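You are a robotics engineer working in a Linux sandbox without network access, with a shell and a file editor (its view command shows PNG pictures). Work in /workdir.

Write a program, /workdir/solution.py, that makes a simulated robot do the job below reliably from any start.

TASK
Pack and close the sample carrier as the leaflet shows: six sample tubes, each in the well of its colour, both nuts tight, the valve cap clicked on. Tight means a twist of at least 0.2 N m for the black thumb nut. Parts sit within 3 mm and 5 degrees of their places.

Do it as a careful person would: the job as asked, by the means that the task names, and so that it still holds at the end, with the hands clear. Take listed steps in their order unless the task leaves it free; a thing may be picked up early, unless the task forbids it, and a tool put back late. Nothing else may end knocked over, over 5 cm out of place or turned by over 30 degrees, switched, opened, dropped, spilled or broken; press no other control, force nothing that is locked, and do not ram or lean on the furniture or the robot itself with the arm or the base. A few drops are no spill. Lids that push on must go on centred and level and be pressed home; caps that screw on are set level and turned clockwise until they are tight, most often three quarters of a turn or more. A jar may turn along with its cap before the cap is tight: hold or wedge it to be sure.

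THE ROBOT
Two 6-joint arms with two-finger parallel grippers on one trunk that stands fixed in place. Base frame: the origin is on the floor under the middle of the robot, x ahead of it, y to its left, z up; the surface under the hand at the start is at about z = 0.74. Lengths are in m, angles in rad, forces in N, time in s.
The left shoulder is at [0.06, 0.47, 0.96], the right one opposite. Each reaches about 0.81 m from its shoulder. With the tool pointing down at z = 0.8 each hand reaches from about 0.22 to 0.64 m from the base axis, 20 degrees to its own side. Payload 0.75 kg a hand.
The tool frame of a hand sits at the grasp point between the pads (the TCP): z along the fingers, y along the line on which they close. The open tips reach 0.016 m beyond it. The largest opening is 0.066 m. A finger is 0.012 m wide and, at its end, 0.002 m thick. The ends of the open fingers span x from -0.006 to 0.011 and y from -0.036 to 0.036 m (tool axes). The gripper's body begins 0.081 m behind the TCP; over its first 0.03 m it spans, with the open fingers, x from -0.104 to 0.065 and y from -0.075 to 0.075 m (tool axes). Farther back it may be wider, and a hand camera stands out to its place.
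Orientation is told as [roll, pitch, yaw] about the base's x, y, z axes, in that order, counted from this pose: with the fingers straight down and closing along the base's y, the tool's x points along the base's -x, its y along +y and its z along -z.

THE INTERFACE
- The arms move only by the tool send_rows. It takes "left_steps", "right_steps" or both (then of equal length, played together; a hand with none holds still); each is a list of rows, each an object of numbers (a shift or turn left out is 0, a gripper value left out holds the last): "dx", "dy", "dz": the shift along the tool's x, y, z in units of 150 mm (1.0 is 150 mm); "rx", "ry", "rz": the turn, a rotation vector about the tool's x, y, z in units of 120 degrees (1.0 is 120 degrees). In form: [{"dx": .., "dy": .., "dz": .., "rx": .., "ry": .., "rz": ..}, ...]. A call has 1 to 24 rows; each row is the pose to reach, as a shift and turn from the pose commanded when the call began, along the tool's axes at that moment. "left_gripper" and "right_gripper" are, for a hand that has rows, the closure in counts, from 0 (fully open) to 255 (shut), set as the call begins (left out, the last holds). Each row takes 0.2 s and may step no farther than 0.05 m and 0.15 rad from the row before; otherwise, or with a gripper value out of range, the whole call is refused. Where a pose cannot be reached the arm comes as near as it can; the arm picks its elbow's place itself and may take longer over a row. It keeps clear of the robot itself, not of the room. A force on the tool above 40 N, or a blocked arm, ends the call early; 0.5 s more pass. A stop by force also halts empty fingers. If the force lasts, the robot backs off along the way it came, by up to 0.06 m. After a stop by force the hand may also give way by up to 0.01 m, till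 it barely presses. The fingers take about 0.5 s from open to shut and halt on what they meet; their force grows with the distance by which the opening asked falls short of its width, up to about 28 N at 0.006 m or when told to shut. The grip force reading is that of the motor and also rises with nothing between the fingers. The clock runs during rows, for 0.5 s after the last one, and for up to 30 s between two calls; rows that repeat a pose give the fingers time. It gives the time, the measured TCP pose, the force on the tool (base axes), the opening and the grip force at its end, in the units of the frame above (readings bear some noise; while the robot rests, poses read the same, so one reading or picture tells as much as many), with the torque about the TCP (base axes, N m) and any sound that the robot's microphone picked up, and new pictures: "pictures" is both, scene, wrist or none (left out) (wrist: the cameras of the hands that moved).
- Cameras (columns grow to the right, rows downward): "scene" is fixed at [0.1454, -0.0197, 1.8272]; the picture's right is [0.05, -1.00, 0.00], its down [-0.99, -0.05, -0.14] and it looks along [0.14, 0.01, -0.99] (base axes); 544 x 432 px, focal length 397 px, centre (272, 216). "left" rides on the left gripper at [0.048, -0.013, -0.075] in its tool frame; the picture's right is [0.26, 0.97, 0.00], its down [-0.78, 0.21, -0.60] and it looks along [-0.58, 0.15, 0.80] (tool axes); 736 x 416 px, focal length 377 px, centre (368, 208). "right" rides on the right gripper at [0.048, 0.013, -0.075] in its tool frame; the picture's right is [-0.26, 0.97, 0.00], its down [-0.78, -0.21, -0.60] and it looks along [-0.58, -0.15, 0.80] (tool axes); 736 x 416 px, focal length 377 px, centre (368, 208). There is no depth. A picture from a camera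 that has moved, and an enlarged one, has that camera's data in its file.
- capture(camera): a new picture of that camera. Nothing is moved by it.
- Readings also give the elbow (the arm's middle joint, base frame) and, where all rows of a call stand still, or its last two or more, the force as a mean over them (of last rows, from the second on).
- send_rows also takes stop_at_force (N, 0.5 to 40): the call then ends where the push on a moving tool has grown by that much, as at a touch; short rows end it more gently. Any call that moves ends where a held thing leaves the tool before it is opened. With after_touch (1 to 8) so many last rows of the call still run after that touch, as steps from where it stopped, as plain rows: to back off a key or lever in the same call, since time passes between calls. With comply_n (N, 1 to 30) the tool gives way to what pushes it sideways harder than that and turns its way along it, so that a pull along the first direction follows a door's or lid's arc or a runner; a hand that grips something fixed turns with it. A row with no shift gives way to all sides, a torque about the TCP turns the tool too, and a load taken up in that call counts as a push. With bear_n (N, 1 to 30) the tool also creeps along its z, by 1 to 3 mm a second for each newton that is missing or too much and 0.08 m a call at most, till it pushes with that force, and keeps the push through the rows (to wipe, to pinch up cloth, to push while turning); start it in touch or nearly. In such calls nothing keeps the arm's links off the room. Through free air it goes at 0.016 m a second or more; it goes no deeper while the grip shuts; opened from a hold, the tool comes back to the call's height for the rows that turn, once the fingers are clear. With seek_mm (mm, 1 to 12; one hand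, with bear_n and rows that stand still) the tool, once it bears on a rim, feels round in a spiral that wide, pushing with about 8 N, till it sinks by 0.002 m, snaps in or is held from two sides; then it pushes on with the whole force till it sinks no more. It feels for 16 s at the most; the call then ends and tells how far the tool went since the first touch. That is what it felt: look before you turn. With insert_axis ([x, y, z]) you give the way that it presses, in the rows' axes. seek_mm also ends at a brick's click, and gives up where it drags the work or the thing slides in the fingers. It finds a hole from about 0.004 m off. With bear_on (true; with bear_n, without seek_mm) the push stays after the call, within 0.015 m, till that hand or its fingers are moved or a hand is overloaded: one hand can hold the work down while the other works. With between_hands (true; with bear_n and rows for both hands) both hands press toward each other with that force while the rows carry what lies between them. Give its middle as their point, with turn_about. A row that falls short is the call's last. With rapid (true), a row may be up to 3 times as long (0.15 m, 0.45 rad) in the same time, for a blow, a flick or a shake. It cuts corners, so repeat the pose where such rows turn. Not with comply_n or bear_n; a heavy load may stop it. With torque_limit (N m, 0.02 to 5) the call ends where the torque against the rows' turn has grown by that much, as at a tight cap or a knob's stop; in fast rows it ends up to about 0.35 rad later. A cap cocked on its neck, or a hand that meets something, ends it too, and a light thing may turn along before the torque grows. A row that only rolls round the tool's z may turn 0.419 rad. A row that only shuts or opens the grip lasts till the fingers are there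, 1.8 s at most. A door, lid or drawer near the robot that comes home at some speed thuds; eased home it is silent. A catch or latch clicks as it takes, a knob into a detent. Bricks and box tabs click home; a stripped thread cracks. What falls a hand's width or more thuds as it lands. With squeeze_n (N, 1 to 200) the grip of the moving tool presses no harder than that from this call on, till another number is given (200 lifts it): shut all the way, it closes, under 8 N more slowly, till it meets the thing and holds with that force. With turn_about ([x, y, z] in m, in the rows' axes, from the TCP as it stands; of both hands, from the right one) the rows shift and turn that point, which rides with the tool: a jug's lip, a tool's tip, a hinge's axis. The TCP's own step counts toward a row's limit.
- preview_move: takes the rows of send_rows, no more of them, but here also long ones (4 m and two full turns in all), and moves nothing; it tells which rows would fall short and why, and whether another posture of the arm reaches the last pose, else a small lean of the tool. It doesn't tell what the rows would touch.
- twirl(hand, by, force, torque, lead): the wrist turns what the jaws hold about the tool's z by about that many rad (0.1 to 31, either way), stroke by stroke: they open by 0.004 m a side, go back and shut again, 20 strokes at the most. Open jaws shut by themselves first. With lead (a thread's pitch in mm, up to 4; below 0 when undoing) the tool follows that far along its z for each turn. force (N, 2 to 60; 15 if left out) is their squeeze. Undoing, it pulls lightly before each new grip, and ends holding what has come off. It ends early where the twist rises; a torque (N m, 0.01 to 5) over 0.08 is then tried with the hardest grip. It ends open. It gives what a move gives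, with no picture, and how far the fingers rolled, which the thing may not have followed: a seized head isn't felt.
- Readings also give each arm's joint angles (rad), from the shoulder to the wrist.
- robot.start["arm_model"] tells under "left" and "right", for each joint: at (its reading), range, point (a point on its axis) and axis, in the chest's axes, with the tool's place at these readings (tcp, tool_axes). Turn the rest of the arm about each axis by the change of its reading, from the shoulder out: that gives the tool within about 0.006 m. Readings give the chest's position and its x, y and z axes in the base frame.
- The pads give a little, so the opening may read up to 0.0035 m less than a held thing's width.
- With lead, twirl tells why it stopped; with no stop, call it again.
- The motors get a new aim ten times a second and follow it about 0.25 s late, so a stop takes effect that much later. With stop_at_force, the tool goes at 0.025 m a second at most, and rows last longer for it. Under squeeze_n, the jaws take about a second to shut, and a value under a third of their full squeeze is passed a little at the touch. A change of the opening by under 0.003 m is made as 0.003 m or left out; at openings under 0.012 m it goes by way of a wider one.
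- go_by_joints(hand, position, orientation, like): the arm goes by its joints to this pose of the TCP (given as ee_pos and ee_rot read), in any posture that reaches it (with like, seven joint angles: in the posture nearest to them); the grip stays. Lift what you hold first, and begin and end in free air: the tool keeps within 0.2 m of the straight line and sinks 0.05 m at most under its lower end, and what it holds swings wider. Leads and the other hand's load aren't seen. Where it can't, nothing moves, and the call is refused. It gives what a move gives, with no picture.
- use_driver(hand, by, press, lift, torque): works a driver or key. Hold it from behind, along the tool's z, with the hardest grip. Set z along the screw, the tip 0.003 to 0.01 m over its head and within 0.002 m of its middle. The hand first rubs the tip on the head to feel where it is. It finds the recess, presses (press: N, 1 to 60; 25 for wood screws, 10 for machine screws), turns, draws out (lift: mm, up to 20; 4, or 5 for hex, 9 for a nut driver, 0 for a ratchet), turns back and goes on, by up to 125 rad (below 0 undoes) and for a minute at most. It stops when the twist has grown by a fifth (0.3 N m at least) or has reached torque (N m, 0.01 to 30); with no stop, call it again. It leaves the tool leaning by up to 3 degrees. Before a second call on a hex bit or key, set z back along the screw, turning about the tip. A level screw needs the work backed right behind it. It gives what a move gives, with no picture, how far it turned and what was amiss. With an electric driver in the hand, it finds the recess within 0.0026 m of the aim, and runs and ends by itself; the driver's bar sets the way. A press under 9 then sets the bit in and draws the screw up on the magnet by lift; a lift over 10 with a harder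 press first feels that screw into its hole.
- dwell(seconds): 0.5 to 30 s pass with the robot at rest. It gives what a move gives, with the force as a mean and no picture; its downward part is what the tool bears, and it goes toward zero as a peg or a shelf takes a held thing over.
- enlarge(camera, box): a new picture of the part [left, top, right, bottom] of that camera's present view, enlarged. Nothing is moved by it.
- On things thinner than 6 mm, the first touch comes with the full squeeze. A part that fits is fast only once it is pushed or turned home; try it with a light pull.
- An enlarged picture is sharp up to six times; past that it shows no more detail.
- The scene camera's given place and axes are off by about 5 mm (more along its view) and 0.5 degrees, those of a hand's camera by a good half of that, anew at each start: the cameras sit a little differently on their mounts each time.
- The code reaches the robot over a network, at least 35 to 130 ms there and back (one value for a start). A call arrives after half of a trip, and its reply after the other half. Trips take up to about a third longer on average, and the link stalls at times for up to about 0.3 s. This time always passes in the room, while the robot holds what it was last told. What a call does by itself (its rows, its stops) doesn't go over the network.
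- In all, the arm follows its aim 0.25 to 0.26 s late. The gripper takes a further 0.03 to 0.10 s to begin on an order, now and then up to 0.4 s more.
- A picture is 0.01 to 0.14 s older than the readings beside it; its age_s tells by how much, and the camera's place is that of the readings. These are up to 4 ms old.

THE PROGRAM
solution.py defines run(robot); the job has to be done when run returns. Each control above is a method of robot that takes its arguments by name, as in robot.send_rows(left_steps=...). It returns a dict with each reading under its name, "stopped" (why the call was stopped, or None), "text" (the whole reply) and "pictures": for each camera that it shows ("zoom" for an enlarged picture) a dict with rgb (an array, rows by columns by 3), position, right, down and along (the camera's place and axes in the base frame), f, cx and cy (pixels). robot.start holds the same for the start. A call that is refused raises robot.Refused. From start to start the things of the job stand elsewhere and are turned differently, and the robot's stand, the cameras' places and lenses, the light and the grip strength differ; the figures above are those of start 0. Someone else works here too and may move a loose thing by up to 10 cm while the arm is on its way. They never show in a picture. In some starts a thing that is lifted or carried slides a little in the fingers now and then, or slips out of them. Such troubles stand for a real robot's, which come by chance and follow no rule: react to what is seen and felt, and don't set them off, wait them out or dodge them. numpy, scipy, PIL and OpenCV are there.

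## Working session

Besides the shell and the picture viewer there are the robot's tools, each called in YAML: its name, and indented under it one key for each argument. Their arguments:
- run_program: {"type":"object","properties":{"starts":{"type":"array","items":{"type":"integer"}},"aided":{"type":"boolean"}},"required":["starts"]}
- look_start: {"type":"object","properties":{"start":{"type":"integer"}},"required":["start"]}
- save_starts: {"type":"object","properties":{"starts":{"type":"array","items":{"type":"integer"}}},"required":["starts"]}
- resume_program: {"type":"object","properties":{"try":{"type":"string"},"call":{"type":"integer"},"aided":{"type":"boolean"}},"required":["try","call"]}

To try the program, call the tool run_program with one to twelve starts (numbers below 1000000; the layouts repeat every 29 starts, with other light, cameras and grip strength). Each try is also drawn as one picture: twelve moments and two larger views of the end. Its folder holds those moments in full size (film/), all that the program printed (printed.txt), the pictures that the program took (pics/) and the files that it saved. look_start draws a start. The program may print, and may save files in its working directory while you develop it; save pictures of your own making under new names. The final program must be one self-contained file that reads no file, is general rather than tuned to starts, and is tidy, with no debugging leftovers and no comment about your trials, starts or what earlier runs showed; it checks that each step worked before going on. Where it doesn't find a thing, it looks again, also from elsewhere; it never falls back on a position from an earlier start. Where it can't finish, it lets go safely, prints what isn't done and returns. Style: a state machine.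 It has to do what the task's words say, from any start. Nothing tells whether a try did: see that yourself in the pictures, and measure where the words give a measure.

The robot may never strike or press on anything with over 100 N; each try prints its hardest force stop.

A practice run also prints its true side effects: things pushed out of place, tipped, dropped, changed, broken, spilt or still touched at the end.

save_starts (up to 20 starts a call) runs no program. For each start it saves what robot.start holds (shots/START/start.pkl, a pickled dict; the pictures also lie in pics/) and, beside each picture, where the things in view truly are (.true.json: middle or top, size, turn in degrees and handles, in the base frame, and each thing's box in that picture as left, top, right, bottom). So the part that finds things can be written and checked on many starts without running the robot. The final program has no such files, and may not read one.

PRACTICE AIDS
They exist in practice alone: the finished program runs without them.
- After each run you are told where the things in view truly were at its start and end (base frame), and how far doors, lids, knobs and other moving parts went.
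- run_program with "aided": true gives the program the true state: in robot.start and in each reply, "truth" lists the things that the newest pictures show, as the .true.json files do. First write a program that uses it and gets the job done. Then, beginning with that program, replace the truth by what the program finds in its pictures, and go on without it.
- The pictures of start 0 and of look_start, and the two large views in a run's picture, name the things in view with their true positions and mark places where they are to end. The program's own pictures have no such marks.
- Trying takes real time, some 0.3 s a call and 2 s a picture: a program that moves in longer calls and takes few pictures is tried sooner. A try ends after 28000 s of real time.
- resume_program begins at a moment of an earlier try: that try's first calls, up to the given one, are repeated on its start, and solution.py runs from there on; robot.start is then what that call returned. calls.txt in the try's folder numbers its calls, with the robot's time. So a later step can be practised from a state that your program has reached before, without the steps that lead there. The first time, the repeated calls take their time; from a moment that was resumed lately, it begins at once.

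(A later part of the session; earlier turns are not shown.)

```bash
cd /workdir; cat src/f_plan.py src/h_find.py
```

```text
# ---------------------------------------------------------------- choosing grips

PAD = 0.012
OPEN_BY, RELEASE_BY = 0.014, 0.006
PLATFORM = np.array([[0.176 - 50, 0, 50, 0, 0.83]])
LEAFLET_SLOPE = 0.4
EASY_REACH = dict(left=0.545, right=0.66)
HEADINGS = np.arange(36) * 10 * DEG
LEANS = np.array([-20, -10, 0, 10, 20, 30, 40, 50]) * DEG


def tool_on(part, place, heading, lean, aside=0.0):
    """The tool's pose when it holds the part upright at that place."""
    height = part.tips + (TIP - PAD) * np.cos(lean) + 0.0065 * abs(np.sin(lean))
    return upright(place, heading) @ shift(y=aside, z=height) @ pointing(0, lean) @ shift(z=-PAD)


class Site:
    """The surroundings of a place where a hand is to work on a part."""

    def __init__(self, bench, part, pose, gap):
        self.points = hand_points(gap)
        self.place = pose[:3, 3]
        posts = bench.posts(part)
        posts[posts[:, 4] < self.place[2] + MM, 4] -= 0.005
        apart = np.hypot(*(posts[:, :2] - self.place[:2]).T)
        self.posts = posts[apart < max(0.26, apart.min() + MM)]
        below = [] if lies(pose) else [row for row in part.posts_at(pose) if row[4] < self.place[2] + part.tips]
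        self.own = np.array(below or PLATFORM)
        self.leaflet = max(bench.leaflet, part.posts_at(pose)[:, 0].max() + part.posts[0][2] + 0.015)

    def room(self, arm, tool):
        """The least distance from the hand to anything else; below zero they meet."""
        points = carry(tool, self.points)
        low = points[points[:, 2] < TABLE + 0.17]
        room = (self.leaflet + LEAFLET_SLOPE * (points[:, 2] - TABLE) - points[:, 0]).min() + 0.005
        if len(low):
            room = min(room, clearance(low, self.posts), 0.005 + clearance(low, self.own), low[:, 2].min() - TABLE + 0.005)
        if tool[0, 3] < 0.36:
            room = min(room, 0.002 + clearance(carry(arm.as_read(arm.joints(tool)), self.points), PLATFORM))
        return room

    def cost(self, arm, tool, rise):
        margin = min(arm.margin(tool), arm.margin(shift(z=rise) @ tool))
        room = self.room(arm, tool) if margin > 0 else 0
        if room < 0.5 * MM:
            return np.inf
        q = arm.joints(tool)
        return 8 * max(0.25 - margin, 0) + 3 * MM / min(room, 0.012) + 0.15 * q[5] ** 2 + 0.3 * q[3] ** 2


@dataclass
class Plan:
    """Tool poses to take a part and to put it down at the goal."""
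    arm: Arm
    take: np.ndarray
    put: np.ndarray
    cost: float
    goal: np.ndarray


def rise_for(place):
    """How far a part goes straight up from there, or comes straight down."""
    return max(TABLE + 0.11 - place[2], 0.03)


def cheapest(plans):
    return min((plan for plan in plans if plan and plan.cost < np.inf), key=lambda plan: plan.cost, default=None)


def plan_move(bench, arm, part, goal):
    """The best way for that arm to bring the part to the goal pose, or None."""
    start, end = Site(bench, part, part.pose, part.width + OPEN_BY), Site(bench, part, goal, part.width + RELEASE_BY)
    plans = []
    for lean in LEANS:
        for aside in (GASKET_WALL, -GASKET_WALL) if part.name == 'gasket' else (0,):
            puts = [tool_on(part, end.place, heading, lean, aside) for heading in HEADINGS]
            put_costs = np.array([end.cost(arm, tool, rise_for(end.place)) for tool in puts])
            if part.name == 'bell':
                turned = yaw_of(part.pose) - yaw_of(goal)
                pairs = [(heading + turned + half, i) for i, heading in enumerate(HEADINGS) for half in (0, np.pi)]
            else:
                pairs = [(heading, put_costs.argmin()) for heading in HEADINGS]
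            for heading, i in pairs:
                if put_costs[i] < np.inf:
                    slope = -aside * spokes(heading + 90 * DEG) @ part.pose[:3, 2]
                    take = tool_on(part, start.place + Z * slope, heading, lean, aside)
                    cost = start.cost(arm, take, rise_for(start.place)) + put_costs[i] + 2 * (lean - 10 * DEG) ** 2
                    plans.append(Plan(arm, take, puts[i], cost, goal))
    return cheapest(plans)


def plan_righting(bench, arm, part, spot):
    """The best way to stand a lying part up at the spot; if there is none, to lay it there better turned."""
    start = Site(bench, part, part.pose, part.width + OPEN_BY)
    grip = min(part.tips + 0.002, part.height - 0.008)
    plans = []
    for slant in np.array([30, 40, 50, 60, 70, 90]) * DEG:
        for side in (1, -1):
            hold = shift(z=grip) @ turn(Z * np.pi * (side < 0)) @ pointing(0, side * slant) @ shift(z=-PAD)
            take = part.pose @ hold
            take_cost = start.cost(arm, take, 0.1)
            if take_cost == np.inf:
                continue
            if slant < 80 * DEG:
                goals, extra = [upright(spot, heading) for heading in HEADINGS], 0
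            else:
                outward = upright(spot + Z * part.radius, arm.heading_to(spot) + np.pi) @ turn(Y * np.pi / 2)
                goals, extra = [outward @ shift(z=-part.height / 2)], 20
            end = Site(bench, part, goals[0], part.width + RELEASE_BY)
            plans += [Plan(arm, take, goal @ hold, take_cost + end.cost(arm, goal @ hold, 0.1) + extra, goal) for goal in goals]
    return cheapest(plans)


def shut_in(bench, arms, part):
    """Whether the carrier, once closed, would keep the hands from the part."""
    closed = Bench()
    closed.set_base(bench.base.pose)
    closed['bell'].pose, closed.leaflet = closed['bell'].home(closed.base.pose), bench.leaflet
    site = Site(closed, part, part.pose, part.width + OPEN_BY)
    return all(site.cost(arm, tool_on(part, part.place, heading, lean), rise_for(part.place)) > 1.6
               for arm in arms for lean in LEANS for heading in HEADINGS)


def free_spots(bench, part):
    """Places on the table between the arms, the roomiest first."""
    grid = np.array([(x, y, TABLE) for x in np.arange(0.25, 0.46, 0.01) for y in np.arange(-0.14, 0.17, 0.01)])
    posts = bench.posts(part)
    room = (np.hypot(grid[:, :1] - posts[:, 0], grid[:, 1:2] - posts[:, 1]) - posts[:, 2]).min(1) - part.radius
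    far = np.hypot(grid[:, 0] - 0.06, abs(grid[:, 1]) + 0.47)
    worth = np.minimum(room, 0.04) - 0.15 * np.maximum(far - 0.56, 0) - 0.3 * np.maximum(0.29 - grid[:, 0], 0)
    spots = []
    for i in np.argsort(-worth):
        if room[i] > 0.008 and len(spots) < 6 and all(flat(grid[i] - spot) > 0.035 for spot in spots):
            spots.append(grid[i])
    return spots


def pressing(bench, arm, part, spots, gap, leans=LEANS):
    """The handiest tool pose to push down with the fingertips on one of the spots (poses), or None."""
    points, posts = hand_points(gap), bench.posts(bench.base, part, *bench.packed)
    tools = [spot @ pointing(0, lean) @ shift(z=-TIP) for lean in sorted(leans, key=abs) for spot in spots]
    return next((tool for tool in tools if min(arm.margin(tool), arm.margin(shift(z=0.03) @ tool)) > 0.04
                 and clearance(carry(tool, points), np.r_[posts, PLATFORM]) > 0.003), None)


def plan_gasket_press(bench, arm, high_side):
    """A tool pose and a gap to push a hanging gasket off the block's edge.

    It rolls away under one fingertip, so two straddle its high side; where they cannot, one rolls it toward the arm.
    """
    gasket, top = bench['gasket'], bench.base.place + Z * (PLATE_TOP + 0.01)
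    for aside in np.array([0, 12, -12, 24, -24]) * DEG:
        spot = upright(top, high_side + aside) @ shift(0.0495)
        for spots, leans in (([spot @ turn(Z * np.pi)], LEANS[1:6]), ([spot], LEANS[:4])):
            tool = pressing(bench, arm, gasket, spots, FULL_GAP, leans)
            if tool is not None:
                return tool, FULL_GAP
    far_side = high_side + np.clip(wrapped(arm.heading_to(top) - high_side), -15 * DEG, 15 * DEG)
    spot = upright(top, far_side) @ shift(0.058)
    spots = [spot @ turn(Z * heading * DEG) for heading in (90, -90, 120, -120, 60, -60, 30, -30, 0)]
    return pressing(bench, arm, gasket, spots, 0), 0


@dataclass
class Strokes:
    """How a hand turns a nut: from the heading clockwise by the arc."""
    arm: Arm
    lean: float
    heading: float
    arc: float
    cost: float


def plan_strokes(bench, arm, nut, goal):
    """The best strokes that the arm can make round the nut's place, or None."""
    site, step = Site(bench, nut, goal, nut.width + 0.008), 5 * DEG
    inward = bearing(bench.base.place - site.place)
    plans = []
    for lean in np.arange(-10, 45, 5) * DEG:
        run = []
        for heading in inward + np.arange(-18, 54) * step:
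            tool = tool_on(nut, site.place, heading, lean)
            fits = min(arm.margin(tool), arm.margin(shift(z=0.04) @ tool)) > 0.02 and site.room(arm, tool) > 1.5 * MM
            run = run[-12:] + [heading] if fits else []
            if len(run) > 6:
                arc = heading - run[0]
                cost = 1 / arc + 2 * lean ** 2 + 0.5 * (1 - np.cos(heading - arc / 2 - inward))
                plans.append(Strokes(arm, lean, heading, arc, cost))
    return cheapest(plans)


@dataclass
class Tow:
    """Tool poses along which a hand drags the carrier by a nut."""
    arm: Arm
    path: list
    cost: float


def dragged(base, station, way):
    """The carrier's poses as the nut at that station is drawn along; its other end trails like a cart's axle."""
    while True:
        place = carry(base, station) + 5 * MM * way
        base = upright(place, bearing(place - carry(base, -1.1 * station)) - bearing(station)) @ shift(*-station)
        yield base


def plan_tow(bench, arm, arms, nut):
    """The shortest free drag that brings the other stud within a hand's reach, or None."""
    base, posts = bench.base.pose, bench.posts(bench.base, *bench.packed)
    outline = np.r_[plate_shape(Z).points - Z * PLATE_TOP, STUDS]
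    least_room = min(0.012, clearance(carry(base, outline), posts) - MM)
    site = Site(bench, nut, nut.pose, nut.width + 0.008)
    grips = [tool_on(nut, nut.place - 3 * MM * Z, heading, lean) for heading in HEADINGS for lean in LEANS]
    grips = [(cost, tool) for cost, tool in ((site.cost(arm, tool, 0.04), tool) for tool in grips) if cost < np.inf]
    plans = []
    for way in spokes(HEADINGS):
        track = []
        for pose in dragged(base, nut.station, way):
            track.append(pose @ inv(base))
            edge = carry(pose, outline)
            if len(track) > 56 or clearance(edge, posts) < least_room or edge[:, 0].max() > bench.leaflet + 0.01:
                break
            if any(flat(carry(pose, -nut.station) - other.shoulder) < EASY_REACH[other.side] for other in arms):
                pushed = max(-way @ unit(base[:3, :3] @ nut.station), 0)
                for cost, tool in grips:
                    path = [tool] + [moved @ tool for moved in track]
                    if min(arm.margin(path[-1]), arm.margin(path[len(path) // 2])) > 0.05:
                        across = 1 - abs(way @ path[len(path) // 2][:3, 1])
                        plans.append(Tow(arm, path, len(track) / 10 + 2 * pushed + across + 0.3 * cost))
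                break
    return cheapest(plans)



# ---------------------------------------------------------------- finding the parts on the table

PALETTE = dict(table=(200, 188, 160), grey=(190, 189, 181), beads=(195, 160, 115), red=(240, 90, 85),
               orange=(265, 160, 75), yellow=(265, 240, 105), green=(105, 165, 110), blue=(100, 140, 220),
               purple=(150, 105, 190))
TINTS = (*PALETTE, 'white', 'dark')
UNSEEN = len(TINTS)
PAINTS = {**{tint: tint for tint in TINTS}, 'white': 'white grey', 'orange': 'orange beads'}
RESTING = np.array([5 * MM, 5 * MM, 0.2 * MM, 0.001, 0.001, 0.08])


def chroma(rgb):
    rgb = np.asarray(rgb, np.float32) + 3
    return rgb / rgb.sum(-1, keepdims=True)


def mark_tints(views):
    """Names the colour of each pixel in one camera's views, with the table as the measure of light and cast."""
    fingers = np.max([view.cue('bright') for view in views], 0)
    fingers = cv2.dilate(np.uint8(fingers < 0.45 * np.percentile(fingers, 75)), np.ones((7, 7))) > 0
    samples = np.array([view.rgb[~fingers][::23] for view in views])
    table = np.median(samples.reshape(-1, 3), 0)
    palette = chroma(list(PALETTE.values()))
    for view, colours in zip(views, samples):
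        apart = np.linalg.norm(chroma(colours) - chroma(table), axis=1)
        smooth = view.cue('any')
        rgb = smooth * np.float32(PALETTE['table'] / np.median(colours[apart <= np.percentile(apart, 30)], 0))
        tints = (2 * chroma(rgb) @ palette.T - np.square(palette).sum(1)).argmax(-1)
        level = rgb.max(-1)
        tints[(tints == TINTS.index('grey')) & (level > 215) | (smooth.min(-1) > 235)] = TINTS.index('white')
        tints[(tints <= TINTS.index('grey')) & (level < 110) | (level < 45)] = TINTS.index('dark')
        tints[fingers] = UNSEEN
        view.hidden, view.tints = np.float32(fingers), np.uint8(tints)


def ring(*radii, at=(0, 0)):
    return np.concatenate([at + radius * MM * spokes(np.arange(1 + 3 * radius) * 2 * np.pi / (1 + 3 * radius))[:, :2]
                           for radius in radii])


def strip(start, end, *sides):
    return np.array([(x, y) for x in np.arange(start, end + 1) for y in sides]) * MM


def belt(discs, *margins):
    return np.concatenate([rounded(np.array(discs) + [0, 0, margin * MM], 0, '').points[:, :2] for margin in margins])


def tube_marks(colour):
    paint = PAINTS[colour]
    return [(60, ring(4, 8, 10), paint, 1), (28, ring(5, 10, 12), 'not table', 0.75), (56, ring(0, 4, 8), colour, 0.6),
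            (60, ring(19), 'not ' + paint, 0.6), (15, ring(24, 34), 'table', 0.6)]


def standing_marks():
    """What shows each part, in the order of search: heights in mm, places, their tints, the share that is enough."""
    metal = 'white grey'
    nut = [(12, ring(5, 8, 10), 'dark', 1), (12, ring(18), 'not dark', 1), (0, ring(22), 'table', 0.7)]
    return {
        'base': [(33, ring(10, 30, 40, 48), 'not table white', 1), (33, ring(20, 35, 50), 'not table white grey dark', 0.2),
                 (15, belt(PLATE, -6), metal, 1), (15, ring(10, 20, at=(0.085, 0)), metal, 1),
                 (15, ring(10, 20, at=(-0.085, 0)), metal, 1), (5, belt(PLATE, 10), 'table', 0.9)],
        'holder': [(18, belt(RACK, -4), 'grey', 0.9), (18, strip(-80, 80, -22, 22), 'grey dark', 0.9),
                   (5, belt(RACK, 10), 'table', 0.9)],
        'keeper': [(3, ring(26, 34, 43), metal, 1), (3, ring(34, 43), 'white', 0.8), (0, ring(53, 57), 'table', 1)],
        'bell': [(8, belt(FLANGE, -5), metal, 1), (8, ring(8, at=(0.09, 0)), metal, 0.8), (8, ring(8, at=(-0.09, 0)), metal, 0.8),
                 (4, belt(FLANGE, 7), 'table', 0.8), (105, ring(0, 5, 10), metal + ' dark', 0.7)],
        'gasket': [(13, ring(55, 56, 57), 'green', 1), (13, ring(47, 66), 'not green', 1)],
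        **{f'{colour} tube': tube_marks(colour) for colour in ('purple', *COLOURS) if colour != 'white'},
        'desiccant': [(25, ring(0, 4, 8), 'beads orange', 0.7), (55, ring(0, 4, 8), 'beads orange', 0.6),
                      (82, ring(0, 4, 8), 'not beads orange', 1), (82, ring(0, 4, 8), 'not table', 0.6), (15, ring(24, 34), 'table', 0.6),
                      (50, ring(19), 'not beads orange', 0.7)],
        'white tube': tube_marks('white'),
        'first nut': nut,
        'second nut': nut,
        'valve cap': [(11, ring(0, 3, 5), 'red', 1), (11, ring(14), 'not red', 1), (0, ring(18), 'table', 0.7)]}


def lying_marks(part):
    """The same for a part on its side, with its axis along x; none for one that cannot lie so."""
    if part.name == 'desiccant':
        return [(11, strip(14, 40, -6, 0, 6), 'beads orange', 0.9), (11, strip(44, 70, -6, 0, 6), 'beads orange', 0.9),
                (11, np.r_[strip(-6, 6, 0), strip(78, 90, 0)], 'not beads orange', 0.9),
                (11, strip(0, 84, -18, 18), 'table', 0.7)]
    if part.name.endswith('tube'):
        paint = PAINTS[part.name.split()[0]]
        return [(14, strip(20, 38, -10, 0, 10), paint + ' white grey', 0.8), (14, strip(53, 60, -7, 0, 7), paint, 0.9),
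                (14, strip(67, 72, -6, 0, 6), 'not ' + paint, 0.8), (14, strip(0, 10, -6, 0, 6), 'not ' + paint, 0.6),
                (14, strip(15, 62, -20, 20), 'table', 0.7)]
    return []


MARKS = standing_marks()


class Survey:
    """Views of the table from above, in which the parts are sought by their colours."""
    CORNER, SPAN = np.array([0.15, -0.55]), np.array([0.65, 1.3])

    def __init__(self, views):
        self.views = views
        self.tints = [view.tints.copy() for view in views]

    def counts(self, height, names, step):
        """For each place at that height, how many views show one of those tints, and how many show it at all."""
        plane = np.array([[0, step, self.CORNER[0]], [step, 0, self.CORNER[1]], [0, 0, TABLE + height], [0, 0, 1]])
        wanted = np.zeros(256, np.uint8)
        wanted[:UNSEEN] = np.isin(TINTS, names.split()) != names.startswith('not')
        agree = seen = 0
        for view, tints in zip(self.views, self.tints):
            lens = np.c_[view.f * np.eye(3, 2), [*view.centre, 1]]
            laid = cv2.warpPerspective(tints, lens @ inv(view.pose)[:3] @ plane, np.int32(self.SPAN / step)[::-1].tolist(),
                                       flags=cv2.INTER_NEAREST | cv2.WARP_INVERSE_MAP, borderValue=UNSEEN)
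            agree, seen = agree + cv2.LUT(laid, wanted), seen + np.uint8(laid < UNSEEN)
        return np.dstack([agree, seen]).astype(np.float32)

    @staticmethod
    def shares(counts, cells):
        """The share of views that agree with a mark, for every place of its part; little seen counts for little."""
        cells = np.round(cells).astype(int)
        reach = abs(cells).max()
        kernel = np.zeros((2 * reach + 1,) * 2, np.float32)
        np.add.at(kernel, tuple((cells + reach).T), 1 / len(cells))
        sums = np.maximum(cv2.filter2D(counts, -1, kernel, borderType=cv2.BORDER_CONSTANT), 0)
        return (sums[..., 0] + 0.08) / (sums[..., 1] + 0.3)

    def candidates(self, marks, yaws):
        """Scores and poses of the places where the marks agree best, the best first."""
        step = 0.005 if abs(marks[-1][1]).max() > 0.09 or len(marks) > 4 and len(yaws) > 1 else 0.0025
        counts, scores = [self.counts(height * MM, names, step) for height, _, names, _ in marks], []
        for yaw in yaws:
            shares = np.minimum([self.shares(count, places @ turn(Z * yaw)[:2, :2].T / step) / enough
                                 for count, (_, places, _, enough) in zip(counts, marks)], 1)
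            scores.append(np.sqrt(shares.min(0) * shares.mean(0)))
        best, turns = np.max(scores, 0), np.argmax(scores, 0)
        for _ in range(4):
            cell = np.unravel_index(best.argmax(), best.shape)
            if best[cell] > 0.52:
                yield best[cell], upright([*self.CORNER + step * np.array(cell), TABLE], yaws[turns[cell]])
            cv2.circle(best, (int(cell[1]), int(cell[0])), int(0.02 / step), 0, -1)

    def proven(self, part, shape, pose):
        """The pose fitted to the shape's edges, and the share of these that show."""
        middle = carry(pose, [Z * part.height / 2])
        views = [view for view in self.views if view.shows(view.pixels(middle))[0]] or self.views
        slack = (RESTING.reshape(2, 3) @ abs(pose[:3, :3])).ravel()
        fit = refine(views, shape, pose, slack, (6, 4, 3, 2))
        return fit.support, levelled(fit.pose)

    def seek(self, part, marks, shape, foot=lambda place: 0.0):
        """How well the part shows where it shows best, and its pose there; foot tells on what it stands at a place."""
        turnable = part.radius > 0.07
        postures = [(marks, HEADINGS / 2 if turnable else [0.0], np.eye(4))]
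        if part.handled and lying_marks(part):
            postures.append((lying_marks(part), HEADINGS, shift(z=part.radius) @ turn(Y * np.pi / 2)))
        found = [(0.0, None)]
        for marks, yaws, posture in postures:
            for score, pose in self.candidates(marks, yaws):
                support, pose = self.proven(part, shape, shift(z=foot(pose[:3, 3])) @ pose @ posture)
                doubts = sum(flat(pose[:3, 3] - old[:3, 3]) < 0.015 and lies(old) == lies(pose) for old in part.missed_at)
                found.append((0.6 * score + 0.4 * support - 0.1 * doubts, pose))
                if found[-1][0] > 0.8:
                    break
        return max(found, key=by_score)

    def share(self, place, height, places, names):
        """The share of pixels at those places round a place that have one of the tints."""
        points = np.c_[places + place[:2], np.full(len(places), TABLE + height)]
        tints = []
        for view in self.views:
            pixels = view.pixels(points)
            tints += [TINTS[view.tints[row, column]] for column, row in np.int32(pixels[view.shows(pixels)].round())]
        return np.isin(tints, names.split()).sum() / (len(tints) + 1)

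    def account_for(self, part):
        """Blanks a part that is known, so that it is not taken for another."""
        for view, tints in zip(self.views, self.tints):
            covered = np.zeros_like(tints)
            for hull in part.hulls(part.pose, 2 * MM):
                cv2.fillConvexPoly(covered, cv2.convexHull(np.int32(view.pixels(hull))), 1)
            if part.name == 'holder':
                tints[(covered > 0) & np.isin(tints, [TINTS.index('grey'), TINTS.index('dark')])] = TINTS.index('table')
            else:
                tints[covered > 0] = UNSEEN
```

```bash
cd /workdir; cat src/d_parts.py src/e_eyes.py
```

```text
# ---------------------------------------------------------------- the parts (origins under their middles)

PLATE_TOP, BLOCK_TOP, WELL_FLOOR, STUD_TOP = 0.015, 0.033, 0.017, 0.038
WELLS = 0.035 * spokes((30 + 60 * np.arange(6)) * DEG)
STUDS = np.array([[0.095, 0, 0], [-0.095, 0, 0]])
COLOURS = ('red', 'yellow', 'green', 'blue', 'white', 'orange')


def post(radius, low, high, at=0 * Z):
    return at[0], at[1], radius, low, high


def cores(posts):
    """The posts a little shrunk, so that they do not hide their own edges."""
    return [(x, y, radius - 0.5 * MM, low + 0.4 * MM, high - 0.6 * MM) for x, y, radius, low, high in posts]


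def slab(length, width, height, radius):
    """Posts that fill a rounded box."""
    xs, ys = (np.linspace(radius - size / 2, size / 2 - radius, int(size / radius)) for size in (length, width))
    return [(x, y, radius, 0, height) for x in xs for y in ys]


def corners(length, width, radius):
    return [(x * (length / 2 - radius), y * (width / 2 - radius), radius) for x, y in ((1, 1), (-1, 1), (-1, -1), (1, -1))]


def well_rings(eye):
    return joined([circle(well + Z * 0.0334, radius, 'bright', side) for well in WELLS
                   for radius, side in ((0.0170, 1), (0.0151, -1))])


PLATE, RACK = corners(0.228, 0.136, 0.03), corners(0.18, 0.1, 0.008)
BASE_POSTS = [post(0.052, 0, BLOCK_TOP)] + [post(0.003, 0, STUD_TOP, stud) for stud in STUDS]


def plate_shape(eye):
    return rounded(PLATE, PLATE_TOP, 'any')


def base_shape(eye):
    studs = [band(eye, 0.0029, PLATE_TOP, 0.0374, 'any', 'top', stud) for stud in STUDS]
    return in_sight(eye, [well_rings(eye), plate_shape(eye), *studs,
                          band(eye, 0.0519, PLATE_TOP, BLOCK_TOP, 'dark', 'top')], cores(BASE_POSTS))


GASKET_WALL = 0.0562
GASKET_POSTS = [post(0.005, 0, 0.006, GASKET_WALL * ray) for ray in spokes(np.arange(48) * 7.5 * DEG)]


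def gasket_shape(eye):
    """Both outlines of a ring whose section is a rounded box."""
    rays = np.tile(spokes(np.arange(90) * 4 * DEG), (2, 1))
    core, along = GASKET_WALL * rays + Z * 0.003, np.cross(Z, rays)
    outward = unit(np.cross(along, eye - core)) * np.repeat([[1], [-1]], 90, 0)
    corner = 1.55 * rays * np.tanh(20 * (outward * rays).sum(1, keepdims=True)) + 0.8 * Z * np.tanh(20 * outward[:, 2:])
    return Edges(core + (2.17 * outward + corner) * MM, along, outward, np.full(180, 'green', object))


def gasket_round_block(pose):
    """The gasket's shape near that pose on the base, less what the block hides."""
    def shape(eye):
        edges = gasket_shape(eye)
        return edges[~crosses(carry(pose, edges.points), carry(pose, eye), cores(BASE_POSTS[:1]))]
    return shape


TUBE_POSTS = [post(0.0137, 0, 0.043), post(0.0114, 0.043, 0.062)]


def tube_shape(cue):
    def shape(eye):
        return in_sight(eye, [band(eye, 0.01135, 0.0508, 0.0615, cue, 'top'), band(eye, 0.0137, 0.0173, 0.0413, cue)],
                        cores([post(0.0137, 0, 0.0413), post(0.01135, 0.0508, 0.062)]))
    return shape


def desiccant_shape(eye):
    return in_sight(eye, [band(eye, 0.0105, 0.0002, 0.0099, 'any'), band(eye, 0.0105, 0.0099, 0.0738, 'any'),
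                          band(eye, 0.0105, 0.0738, 0.0836, 'any'), circle(Z * 0.084, 0.010, 'any')],
                    cores([post(0.0105, 0, 0.084)]))


KEEPER_POSTS = [post(0.047, 0, 0.003), post(0.016, 0.003, 0.019)]


def keeper_shape(eye):
    return in_sight(eye, [circle(Z * 0.003, 0.0471, 'any'), circle(Z * 0.019, 0.0158, 'any'),
                          circle(Z * 0.019, 0.0114, 'dark')], cores(KEEPER_POSTS[1:]))


FLANGE_TOP, BELL_SEAT = 0.008, 0.021
FLANGE = [(0.095, 0, 0.0139), (0, 0, 0.064), (-0.095, 0, 0.0139), (0, 0, 0.064)]
KNOB_POSTS = [post(0.013, 0.086, 0.111), post(0.005, 0.111, 0.121)]
BELL_POSTS = [post(0.057, 0, 0.086), *KNOB_POSTS] + [post(0.064 - 0.05 * share, 0, FLANGE_TOP, stud * share)
                                                     for stud in STUDS for share in (0, 0.4, 0.7, 1)]


def flange_shape(eye):
    outline = rounded(FLANGE, FLANGE_TOP, 'any')
    holes = [circle(stud + Z * FLANGE_TOP, 0.0033, 'dark') for stud in STUDS]
    return in_sight(eye, [outline, *holes, circle(Z * FLANGE_TOP, 0.053, 'bright', -1)], cores(KNOB_POSTS))


def bell_shape(eye):
    return joined([flange_shape(eye), in_sight(eye, [
        circle(Z * 0.0864, 0.057, 'any'), band(eye, 0.0128, 0.0864, 0.1105, 'any', 'top'),
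        band(eye, 0.0049, 0.111, 0.1205, 'any', 'top')], cores(KNOB_POSTS))])


def knob_shape(eye):
    return in_sight(eye, [band(eye, 0.0128, 0.0864, 0.1095, 'any'), circle(Z * 0.111, 0.0117, 'any'),
                          band(eye, 0.0049, 0.111, 0.120, 'any'), circle(Z * 0.121, 0.004, 'any')], cores(KNOB_POSTS))


def carrier_shape(eye):
    """The base's plate with the bell's flange on it."""
    flange = flange_shape(eye - Z * BELL_SEAT)
    flange.points += Z * BELL_SEAT
    return in_sight(eye, [plate_shape(eye), flange], [post(0.057, 0.03, 0.107)])


def stud_shape(eye):
    return joined([band(eye, 0.0029, 0.0, 0.0084, 'any', 'top'), circle(Z * 0.009, 0.0023, 'any')])


def nut_shape(eye):
    return joined([band(eye, 0.0129, 0.0054, 0.0137, 'dark', 'top'), circle(Z * 0.014, 0.0033, 'dark')])


def cap_shape(eye):
    return band(eye, 0.00847, 0.0, 0.0143, 'red', 'top bottom')


def holder_shape(eye):
    return rounded(RACK, 0.018, 'any')


@dataclass(eq=False)
class Part:
    """A thing on the table.

    width: across the place that is gripped; tips: how high on it the fingertips come;
    seat and entry: the height of its foot on the base when it is home, and when it first meets its rim;
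    play: how far off its axis may be as it enters; station: its place on the base;
    proud: how far a nut has still to be screwed down; missed_at: where a close look did not show it.
    """
    name: str
    shape: object
    posts: list
    width: float = 0.0
    tips: float = 0.0
    seat: float = 0.0
    entry: float = 0.0
    play: float = 0.6 * MM
    mass: float = 0.02
    pose: np.ndarray = None
    station: np.ndarray = field(default_factory=lambda: np.zeros(3))
    packed: bool = False
    handled: bool = False
    proud: float = 0.0
    missed_at: list = field(default_factory=list)

    @property
    def height(self):
        return max(high for *_, high in self.posts)

    @property
    def radius(self):
        return max(np.hypot(x, y) + radius for x, y, radius, *_ in self.posts)

    @property
    def place(self):
        return self.pose[:3, 3]

    @property
    def middle(self):
        return carry(self.pose, Z * self.height / 2)

    def home(self, base):
        return base @ shift(*self.station + Z * (self.seat + self.proud))

    def release(self, base):
        """Where it is let go: the gasket has to fall the last bit, as no finger fits between it and the block."""
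        return base @ shift(z=BLOCK_TOP) if self.name == 'gasket' else self.home(base)

    def bounds(self, pose, spare):
        return carry(pose, around(0 * Z, self.radius + spare, spare, self.height + spare))

    def hulls(self, pose, spare=1.5 * MM):
        """Convex sets of points that together hold the part."""
        return [carry(pose, around([x, y, low], 1.08 * radius + spare, spare, high - low + spare))
                for x, y, radius, low, high in self.posts]

    def posts_at(self, pose):
        if lies(pose):
            axis = carry(pose, np.linspace(0.004, self.height - 0.004, 7)[:, None] * Z)
            return np.array([post(self.radius, TABLE, z + self.radius, (x, y)) for x, y, z in axis])
        posts = np.array(self.posts)
        feet = carry(pose, np.c_[posts[:, :2], posts[:, 3]])
        return np.c_[feet[:, :2], posts[:, 2], feet[:, 2], feet[:, 2] + posts[:, 4] - posts[:, 3]]


def all_parts():
    """The parts of the job in the leaflet's order, then the things that are only in the way."""
    return [Part('gasket', gasket_shape, GASKET_POSTS, 0.007, 0.002, PLATE_TOP, BLOCK_TOP),
            *[Part(f'{colour} tube', tube_shape('any' if colour == 'white' else colour), TUBE_POSTS, 0.023, 0.0495,
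                   WELL_FLOOR, BLOCK_TOP, 0.9 * MM) for colour in COLOURS],
            Part('desiccant', desiccant_shape, [post(0.0105, 0, 0.084)], 0.021, 0.068, WELL_FLOOR, BLOCK_TOP),
            Part('keeper', keeper_shape, KEEPER_POSTS, 0.032, 0.006, WELL_FLOOR + 0.062, WELL_FLOOR + 0.084),
            Part('bell', bell_shape, BELL_POSTS, 0.026, 0.090, BELL_SEAT, STUD_TOP, 0.5 * MM, 0.25),
            *[Part(name, nut_shape, [post(0.013, 0, 0.014)], 0.026, 0.005, BELL_SEAT + FLANGE_TOP, STUD_TOP, 0.5 * MM)
              for name in ('first nut', 'second nut')],
            Part('valve cap', cap_shape, [post(0.0085, 0, 0.016)], 0.017, 0.004, BELL_SEAT + 0.111, BELL_SEAT + 0.121),
            Part('base', base_shape, BASE_POSTS + slab(0.232, 0.14, PLATE_TOP, 0.025)),
            Part('holder', holder_shape, slab(0.186, 0.106, 0.018, 0.02)),
            Part('purple tube', tube_shape('any'), TUBE_POSTS),
            Part('gasket rest', None, [post(0.075, 0, 0.01)])]


class Bench(dict):
    """All things by their names."""

    def __init__(self):
        super().__init__((part.name, part) for part in all_parts())
        self.base = self['base']
        self.nuts = self['first nut'], self['second nut']
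        self.leaflet = None

    @property
    def packed(self):
        return [part for part in self.values() if part.packed]

    @property
    def unpacked(self):
        return [part for part in self.values() if part.seat and not part.packed]

    def posts(self, *without):
        return np.concatenate([part.posts_at(part.pose) for part in self.values()
                               if part.pose is not None and part not in without])

    def set_base(self, pose):
        self.base.pose = upright([*pose[:2, 3], TABLE], yaw_of(pose))
        for part in self.packed:
            part.pose = part.home(self.base.pose)

    def shape_among_packed(self, part):
        """The part's shape at its home, less what the block and the other packed parts hide of it."""
        home = part.home(np.eye(4))
        posts = np.concatenate([BASE_POSTS[:1]] + [other.posts_at(other.home(np.eye(4))) for other in self.packed
                                                   if other is not part and other.name not in ('gasket', 'bell')])
        posts = cores(posts - [*home[:2, 3], 0, home[2, 3], home[2, 3]])
        return lambda eye: in_sight(eye, [part.shape(eye)], posts)


# ---------------------------------------------------------------- the hand's own bulk (tool frame)

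TIP = 0.016


def hand_blocks(gap):
    """Convex blocks, each as two rectangles (z, x from, x to, y from, y to)."""
    finger = [(TIP, -0.006, 0.007, 0, 0.002), (-0.032, -0.021, 0.021, 0.002, 0.022),
              (-0.05, -0.027, 0.027, 0.003, 0.027), (-0.072, -0.022, 0.022, 0.003, 0.027)]
    blocks = [((-0.071, -0.022, 0.022, -0.078, 0.078), (-0.098, -0.024, 0.033, -0.078, 0.078)),
              ((-0.098, -0.036, 0.026, -0.03, 0.03), (-0.21, -0.04, 0.04, -0.04, 0.04)),
              ((-0.067, 0.04, 0.066, -0.024, 0.024), (-0.092, 0.04, 0.066, -0.024, 0.024)),
              ((-0.093, -0.112, -0.08, -0.025, 0.025), (-0.137, -0.122, -0.036, -0.025, 0.025))]
    for side in (1, -1):
        levels = [(z, x0, x1, side * (gap / 2 + y0), side * (gap / 2 + y1)) for z, x0, x1, y0, y1 in finger]
        blocks += zip(levels, levels[1:])
    return np.array([[[(x, y, z) for x in (x0, x1) for y in (y0, y1)] for z, x0, x1, y0, y1 in block]
                     for block in blocks]).reshape(-1, 8, 3)


def hand_points(gap):
    """Points along the edges of those blocks."""
    pairs = [(i, i | bit) for i in range(8) for bit in (1, 2, 4) if not i & bit]
    return np.concatenate([np.linspace(block[i], block[j], int(np.linalg.norm(block[i] - block[j]) / 0.012) + 2)
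                           for block in hand_blocks(gap) for i, j in pairs])


def clearance(points, posts):
    """The least distance from the points to the posts."""
    aside = np.hypot(points[:, :1] - posts[:, 0], points[:, 1:2] - posts[:, 1]) - posts[:, 2]
    above = points[:, 2:] - posts[:, 4]
    return float(np.where((aside > 0) & (above > 0), np.hypot(aside, above), np.maximum(aside, above)).min())


# ---------------------------------------------------------------- the hand cameras and their calibration

class Eyes:
    """Takes pictures, and learns from sights of the wells where the cameras and hands truly are."""

    def __init__(self, link, arms):
        self.link, self.arms = link, arms
        self.frames = {side: View(link.reply['pictures'][side]) for side in arms}
        self.gains = {side: np.clip(180 / np.median(frame.rgb[:60, :, 1]), 1, 2) for side, frame in self.frames.items()}
        self.sights = []

    def look(self, arm, points=None):
        """A picture of that hand's camera, enlarged so that it just holds the points."""
        frame = self.frames[arm.side]
        corner, size = np.zeros(2), frame.size
        if points is not None:
            pixels = frame.pixels(carry(frame.pose @ inv(arm.camera(arm.q)), points))
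            low, high = np.clip(pixels.min(0), 0, frame.size), np.clip(pixels.max(0), 0, frame.size)
            size = frame.size * np.clip(((high - low) / frame.size).max(), 1 / 6, 1)
            corner = np.clip((low + high - size) / 2, 0, frame.size - size)
        box = np.round(np.r_[corner, corner + size]).astype(int).tolist()
        picture = self.link.call('enlarge', camera=arm.side, box=box)['pictures']['zoom']
        view = View(picture, arm.camera(arm.q), self.gains[arm.side])
        for other in self.arms.values():
            blocks = carry(other.pose, hand_blocks(other.gap))
            for block in blocks[4:] if other is arm else [*blocks, *other.link_blocks()]:
                view.hide(block)
        return view

    def sight(self, arm, base, window):
        """Looks at the wells, which may be that far from where they are thought; gives the view and their pose."""
        view = self.look(arm, around(carry(base, Z * BLOCK_TOP), 0.06 + window))
        nearer, yaws = ((-0.04, 0, 0.04), (-7, -3.5, 0, 3.5, 7)) if window > 0.02 else ((0,), (0,))
        guesses = [shift(*(view.eye - base[:3, 3]) * share) @ base @ turn(Z * yaw * DEG) for share in nearer for yaw in yaws]
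        guess = max((slide(view, well_rings, guess, window + 0.005, MM) for guess in guesses), key=by_score)[1]
        fit = refine([view], well_rings, guess, [0.02] * 3 + [0.1] * 3, (2, 1.2, 0.8, 0.6, 0.4, 0.4))
        keep('sight', view, name='base', fit=fit.pose, sup=fit.support, count=fit.count, cam=arm.side)  # dev
        if fit.support < 0.7 or fit.count < 250:
            return view, None
        spread = 0.5 * np.linalg.inv(fit.information) + np.diag(np.repeat([0.15 * MM, 0.06 * DEG], 3) ** 2)
        self.sights.append((arm, arm.q, inv(fit.pose) @ view.pose, np.linalg.cholesky(np.linalg.inv(spread)).T))
        return view, fit.pose

    def calibrate(self, base):
        """Fits the errors of both arms to all sights; gives the base's pose and how badly each sight agrees."""
        sizes = np.r_[ERROR_SIZES, ERROR_SIZES, 0.05, 0.05, 0.2]

        def unpack(scaled):
            values = scaled * sizes
            return dict(left=values[:18], right=values[18:36]), base @ upright([*values[36:38], 0], values[38])

        def misses(scaled):
            errors, placed = unpack(scaled)
            return np.array([whiten @ untwist(camera_from_base @ inv(arm.camera(q, errors[arm.side])) @ placed)
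                             for arm, q, camera_from_base, whiten in self.sights])

        scaled = np.r_[self.arms['left'].errors, self.arms['right'].errors, 0, 0, 0] / sizes
        for lenience in (1e6, 1e6, 25, 9):
            miss = misses(scaled)
            slopes = np.array([(misses(scaled + nudge) - miss).ravel() * 1e3 for nudge in 1e-3 * np.eye(len(sizes))])
            trusted = slopes * np.repeat(1 / (1 + np.square(miss).mean(1) / lenience), 6)
            scaled -= np.linalg.solve(trusted @ slopes.T + np.eye(len(sizes)), trusted @ miss.ravel() + scaled)
        errors, placed = unpack(scaled)
        for side, arm in self.arms.items():
            aimed = arm.joints(arm.goal)
            arm.errors = errors[side]
            arm.goal = arm.tool_at(aimed)
        return placed, np.sqrt(np.square(misses(scaled)).mean(1))


def gaze(arm, target, heading, lean, height, row=-0.3):
    """The tool pose at that height from which the hand's camera sees the target above the fingertips."""
    pose = shift(z=height) @ pointing(heading, lean)
    camera = pose @ arm.lens()
    ray = camera[:3, :3] @ [0.08 * arm.sign, row, 1]
    return shift(*target - camera[:3, 3] - ray * (target[2] - camera[2, 3]) / ray[2]) @ pose


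def viewpoints(arm, target, count):
    """Tool poses, as unlike as can be, from which the hand's camera sees the target between the fingers."""
    chance, lens = np.random.default_rng(0), arm.lens()
    ray = lens[:3, :3] @ unit(np.array([0.02, -0.22, 1.0]))
    found = []
    for _ in range(3000):
        pose = pointing(arm.heading_to(target), chance.uniform(-0.3, 0.8)) @ turn(X * chance.uniform(-0.4, 0.4))
        pose = pose @ turn(Z * chance.uniform(-2.6, 2.6))
        pose[:3, 3] = target - carry(pose, lens[:3, 3] + ray * chance.uniform(0.2, 0.34))
        clear = pose[2, 3] > 0.905 and pose[0, 3] < target[0] + 0.06
        if clear and (pose[:3, :3] @ ray)[2] < -0.6 and arm.margin(pose) > 0.1:
            found.append(pose)
        if len(found) == 150:
            break
    if not found:
        raise GiveUp(f'the {arm.side} hand cannot look at the base')
    joints = np.array([arm.joints(pose) for pose in found]) * [3, 2, 2, 2, 2, 1]
    chosen = [int(abs(joints[:, 5]).argmin())]
    while len(chosen) < min(count, len(found)):
        chosen.append(int(np.linalg.norm(joints[:, None] - joints[chosen], axis=2).min(1).argmax()))
    return [found[i] for i in sorted(chosen, key=lambda i: joints[i, 5])]


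def survey_poses(arm, aside, height):
    """A row of tool poses from which the hand's camera sees its half of the table."""
    poses = []
    for ahead in np.linspace(0.22, 0.64, 8):
        target = np.array([ahead, 0.07 + 0.26 * arm.sign + aside, TABLE])
        tries = [gaze(arm, target, -15 * DEG * arm.sign, ahead - 0.58 + more, height) for more in np.arange(12) * 4 * DEG]
        poses += [pose for pose in tries if arm.margin(pose) > 0.08][:1]
    return poses
```

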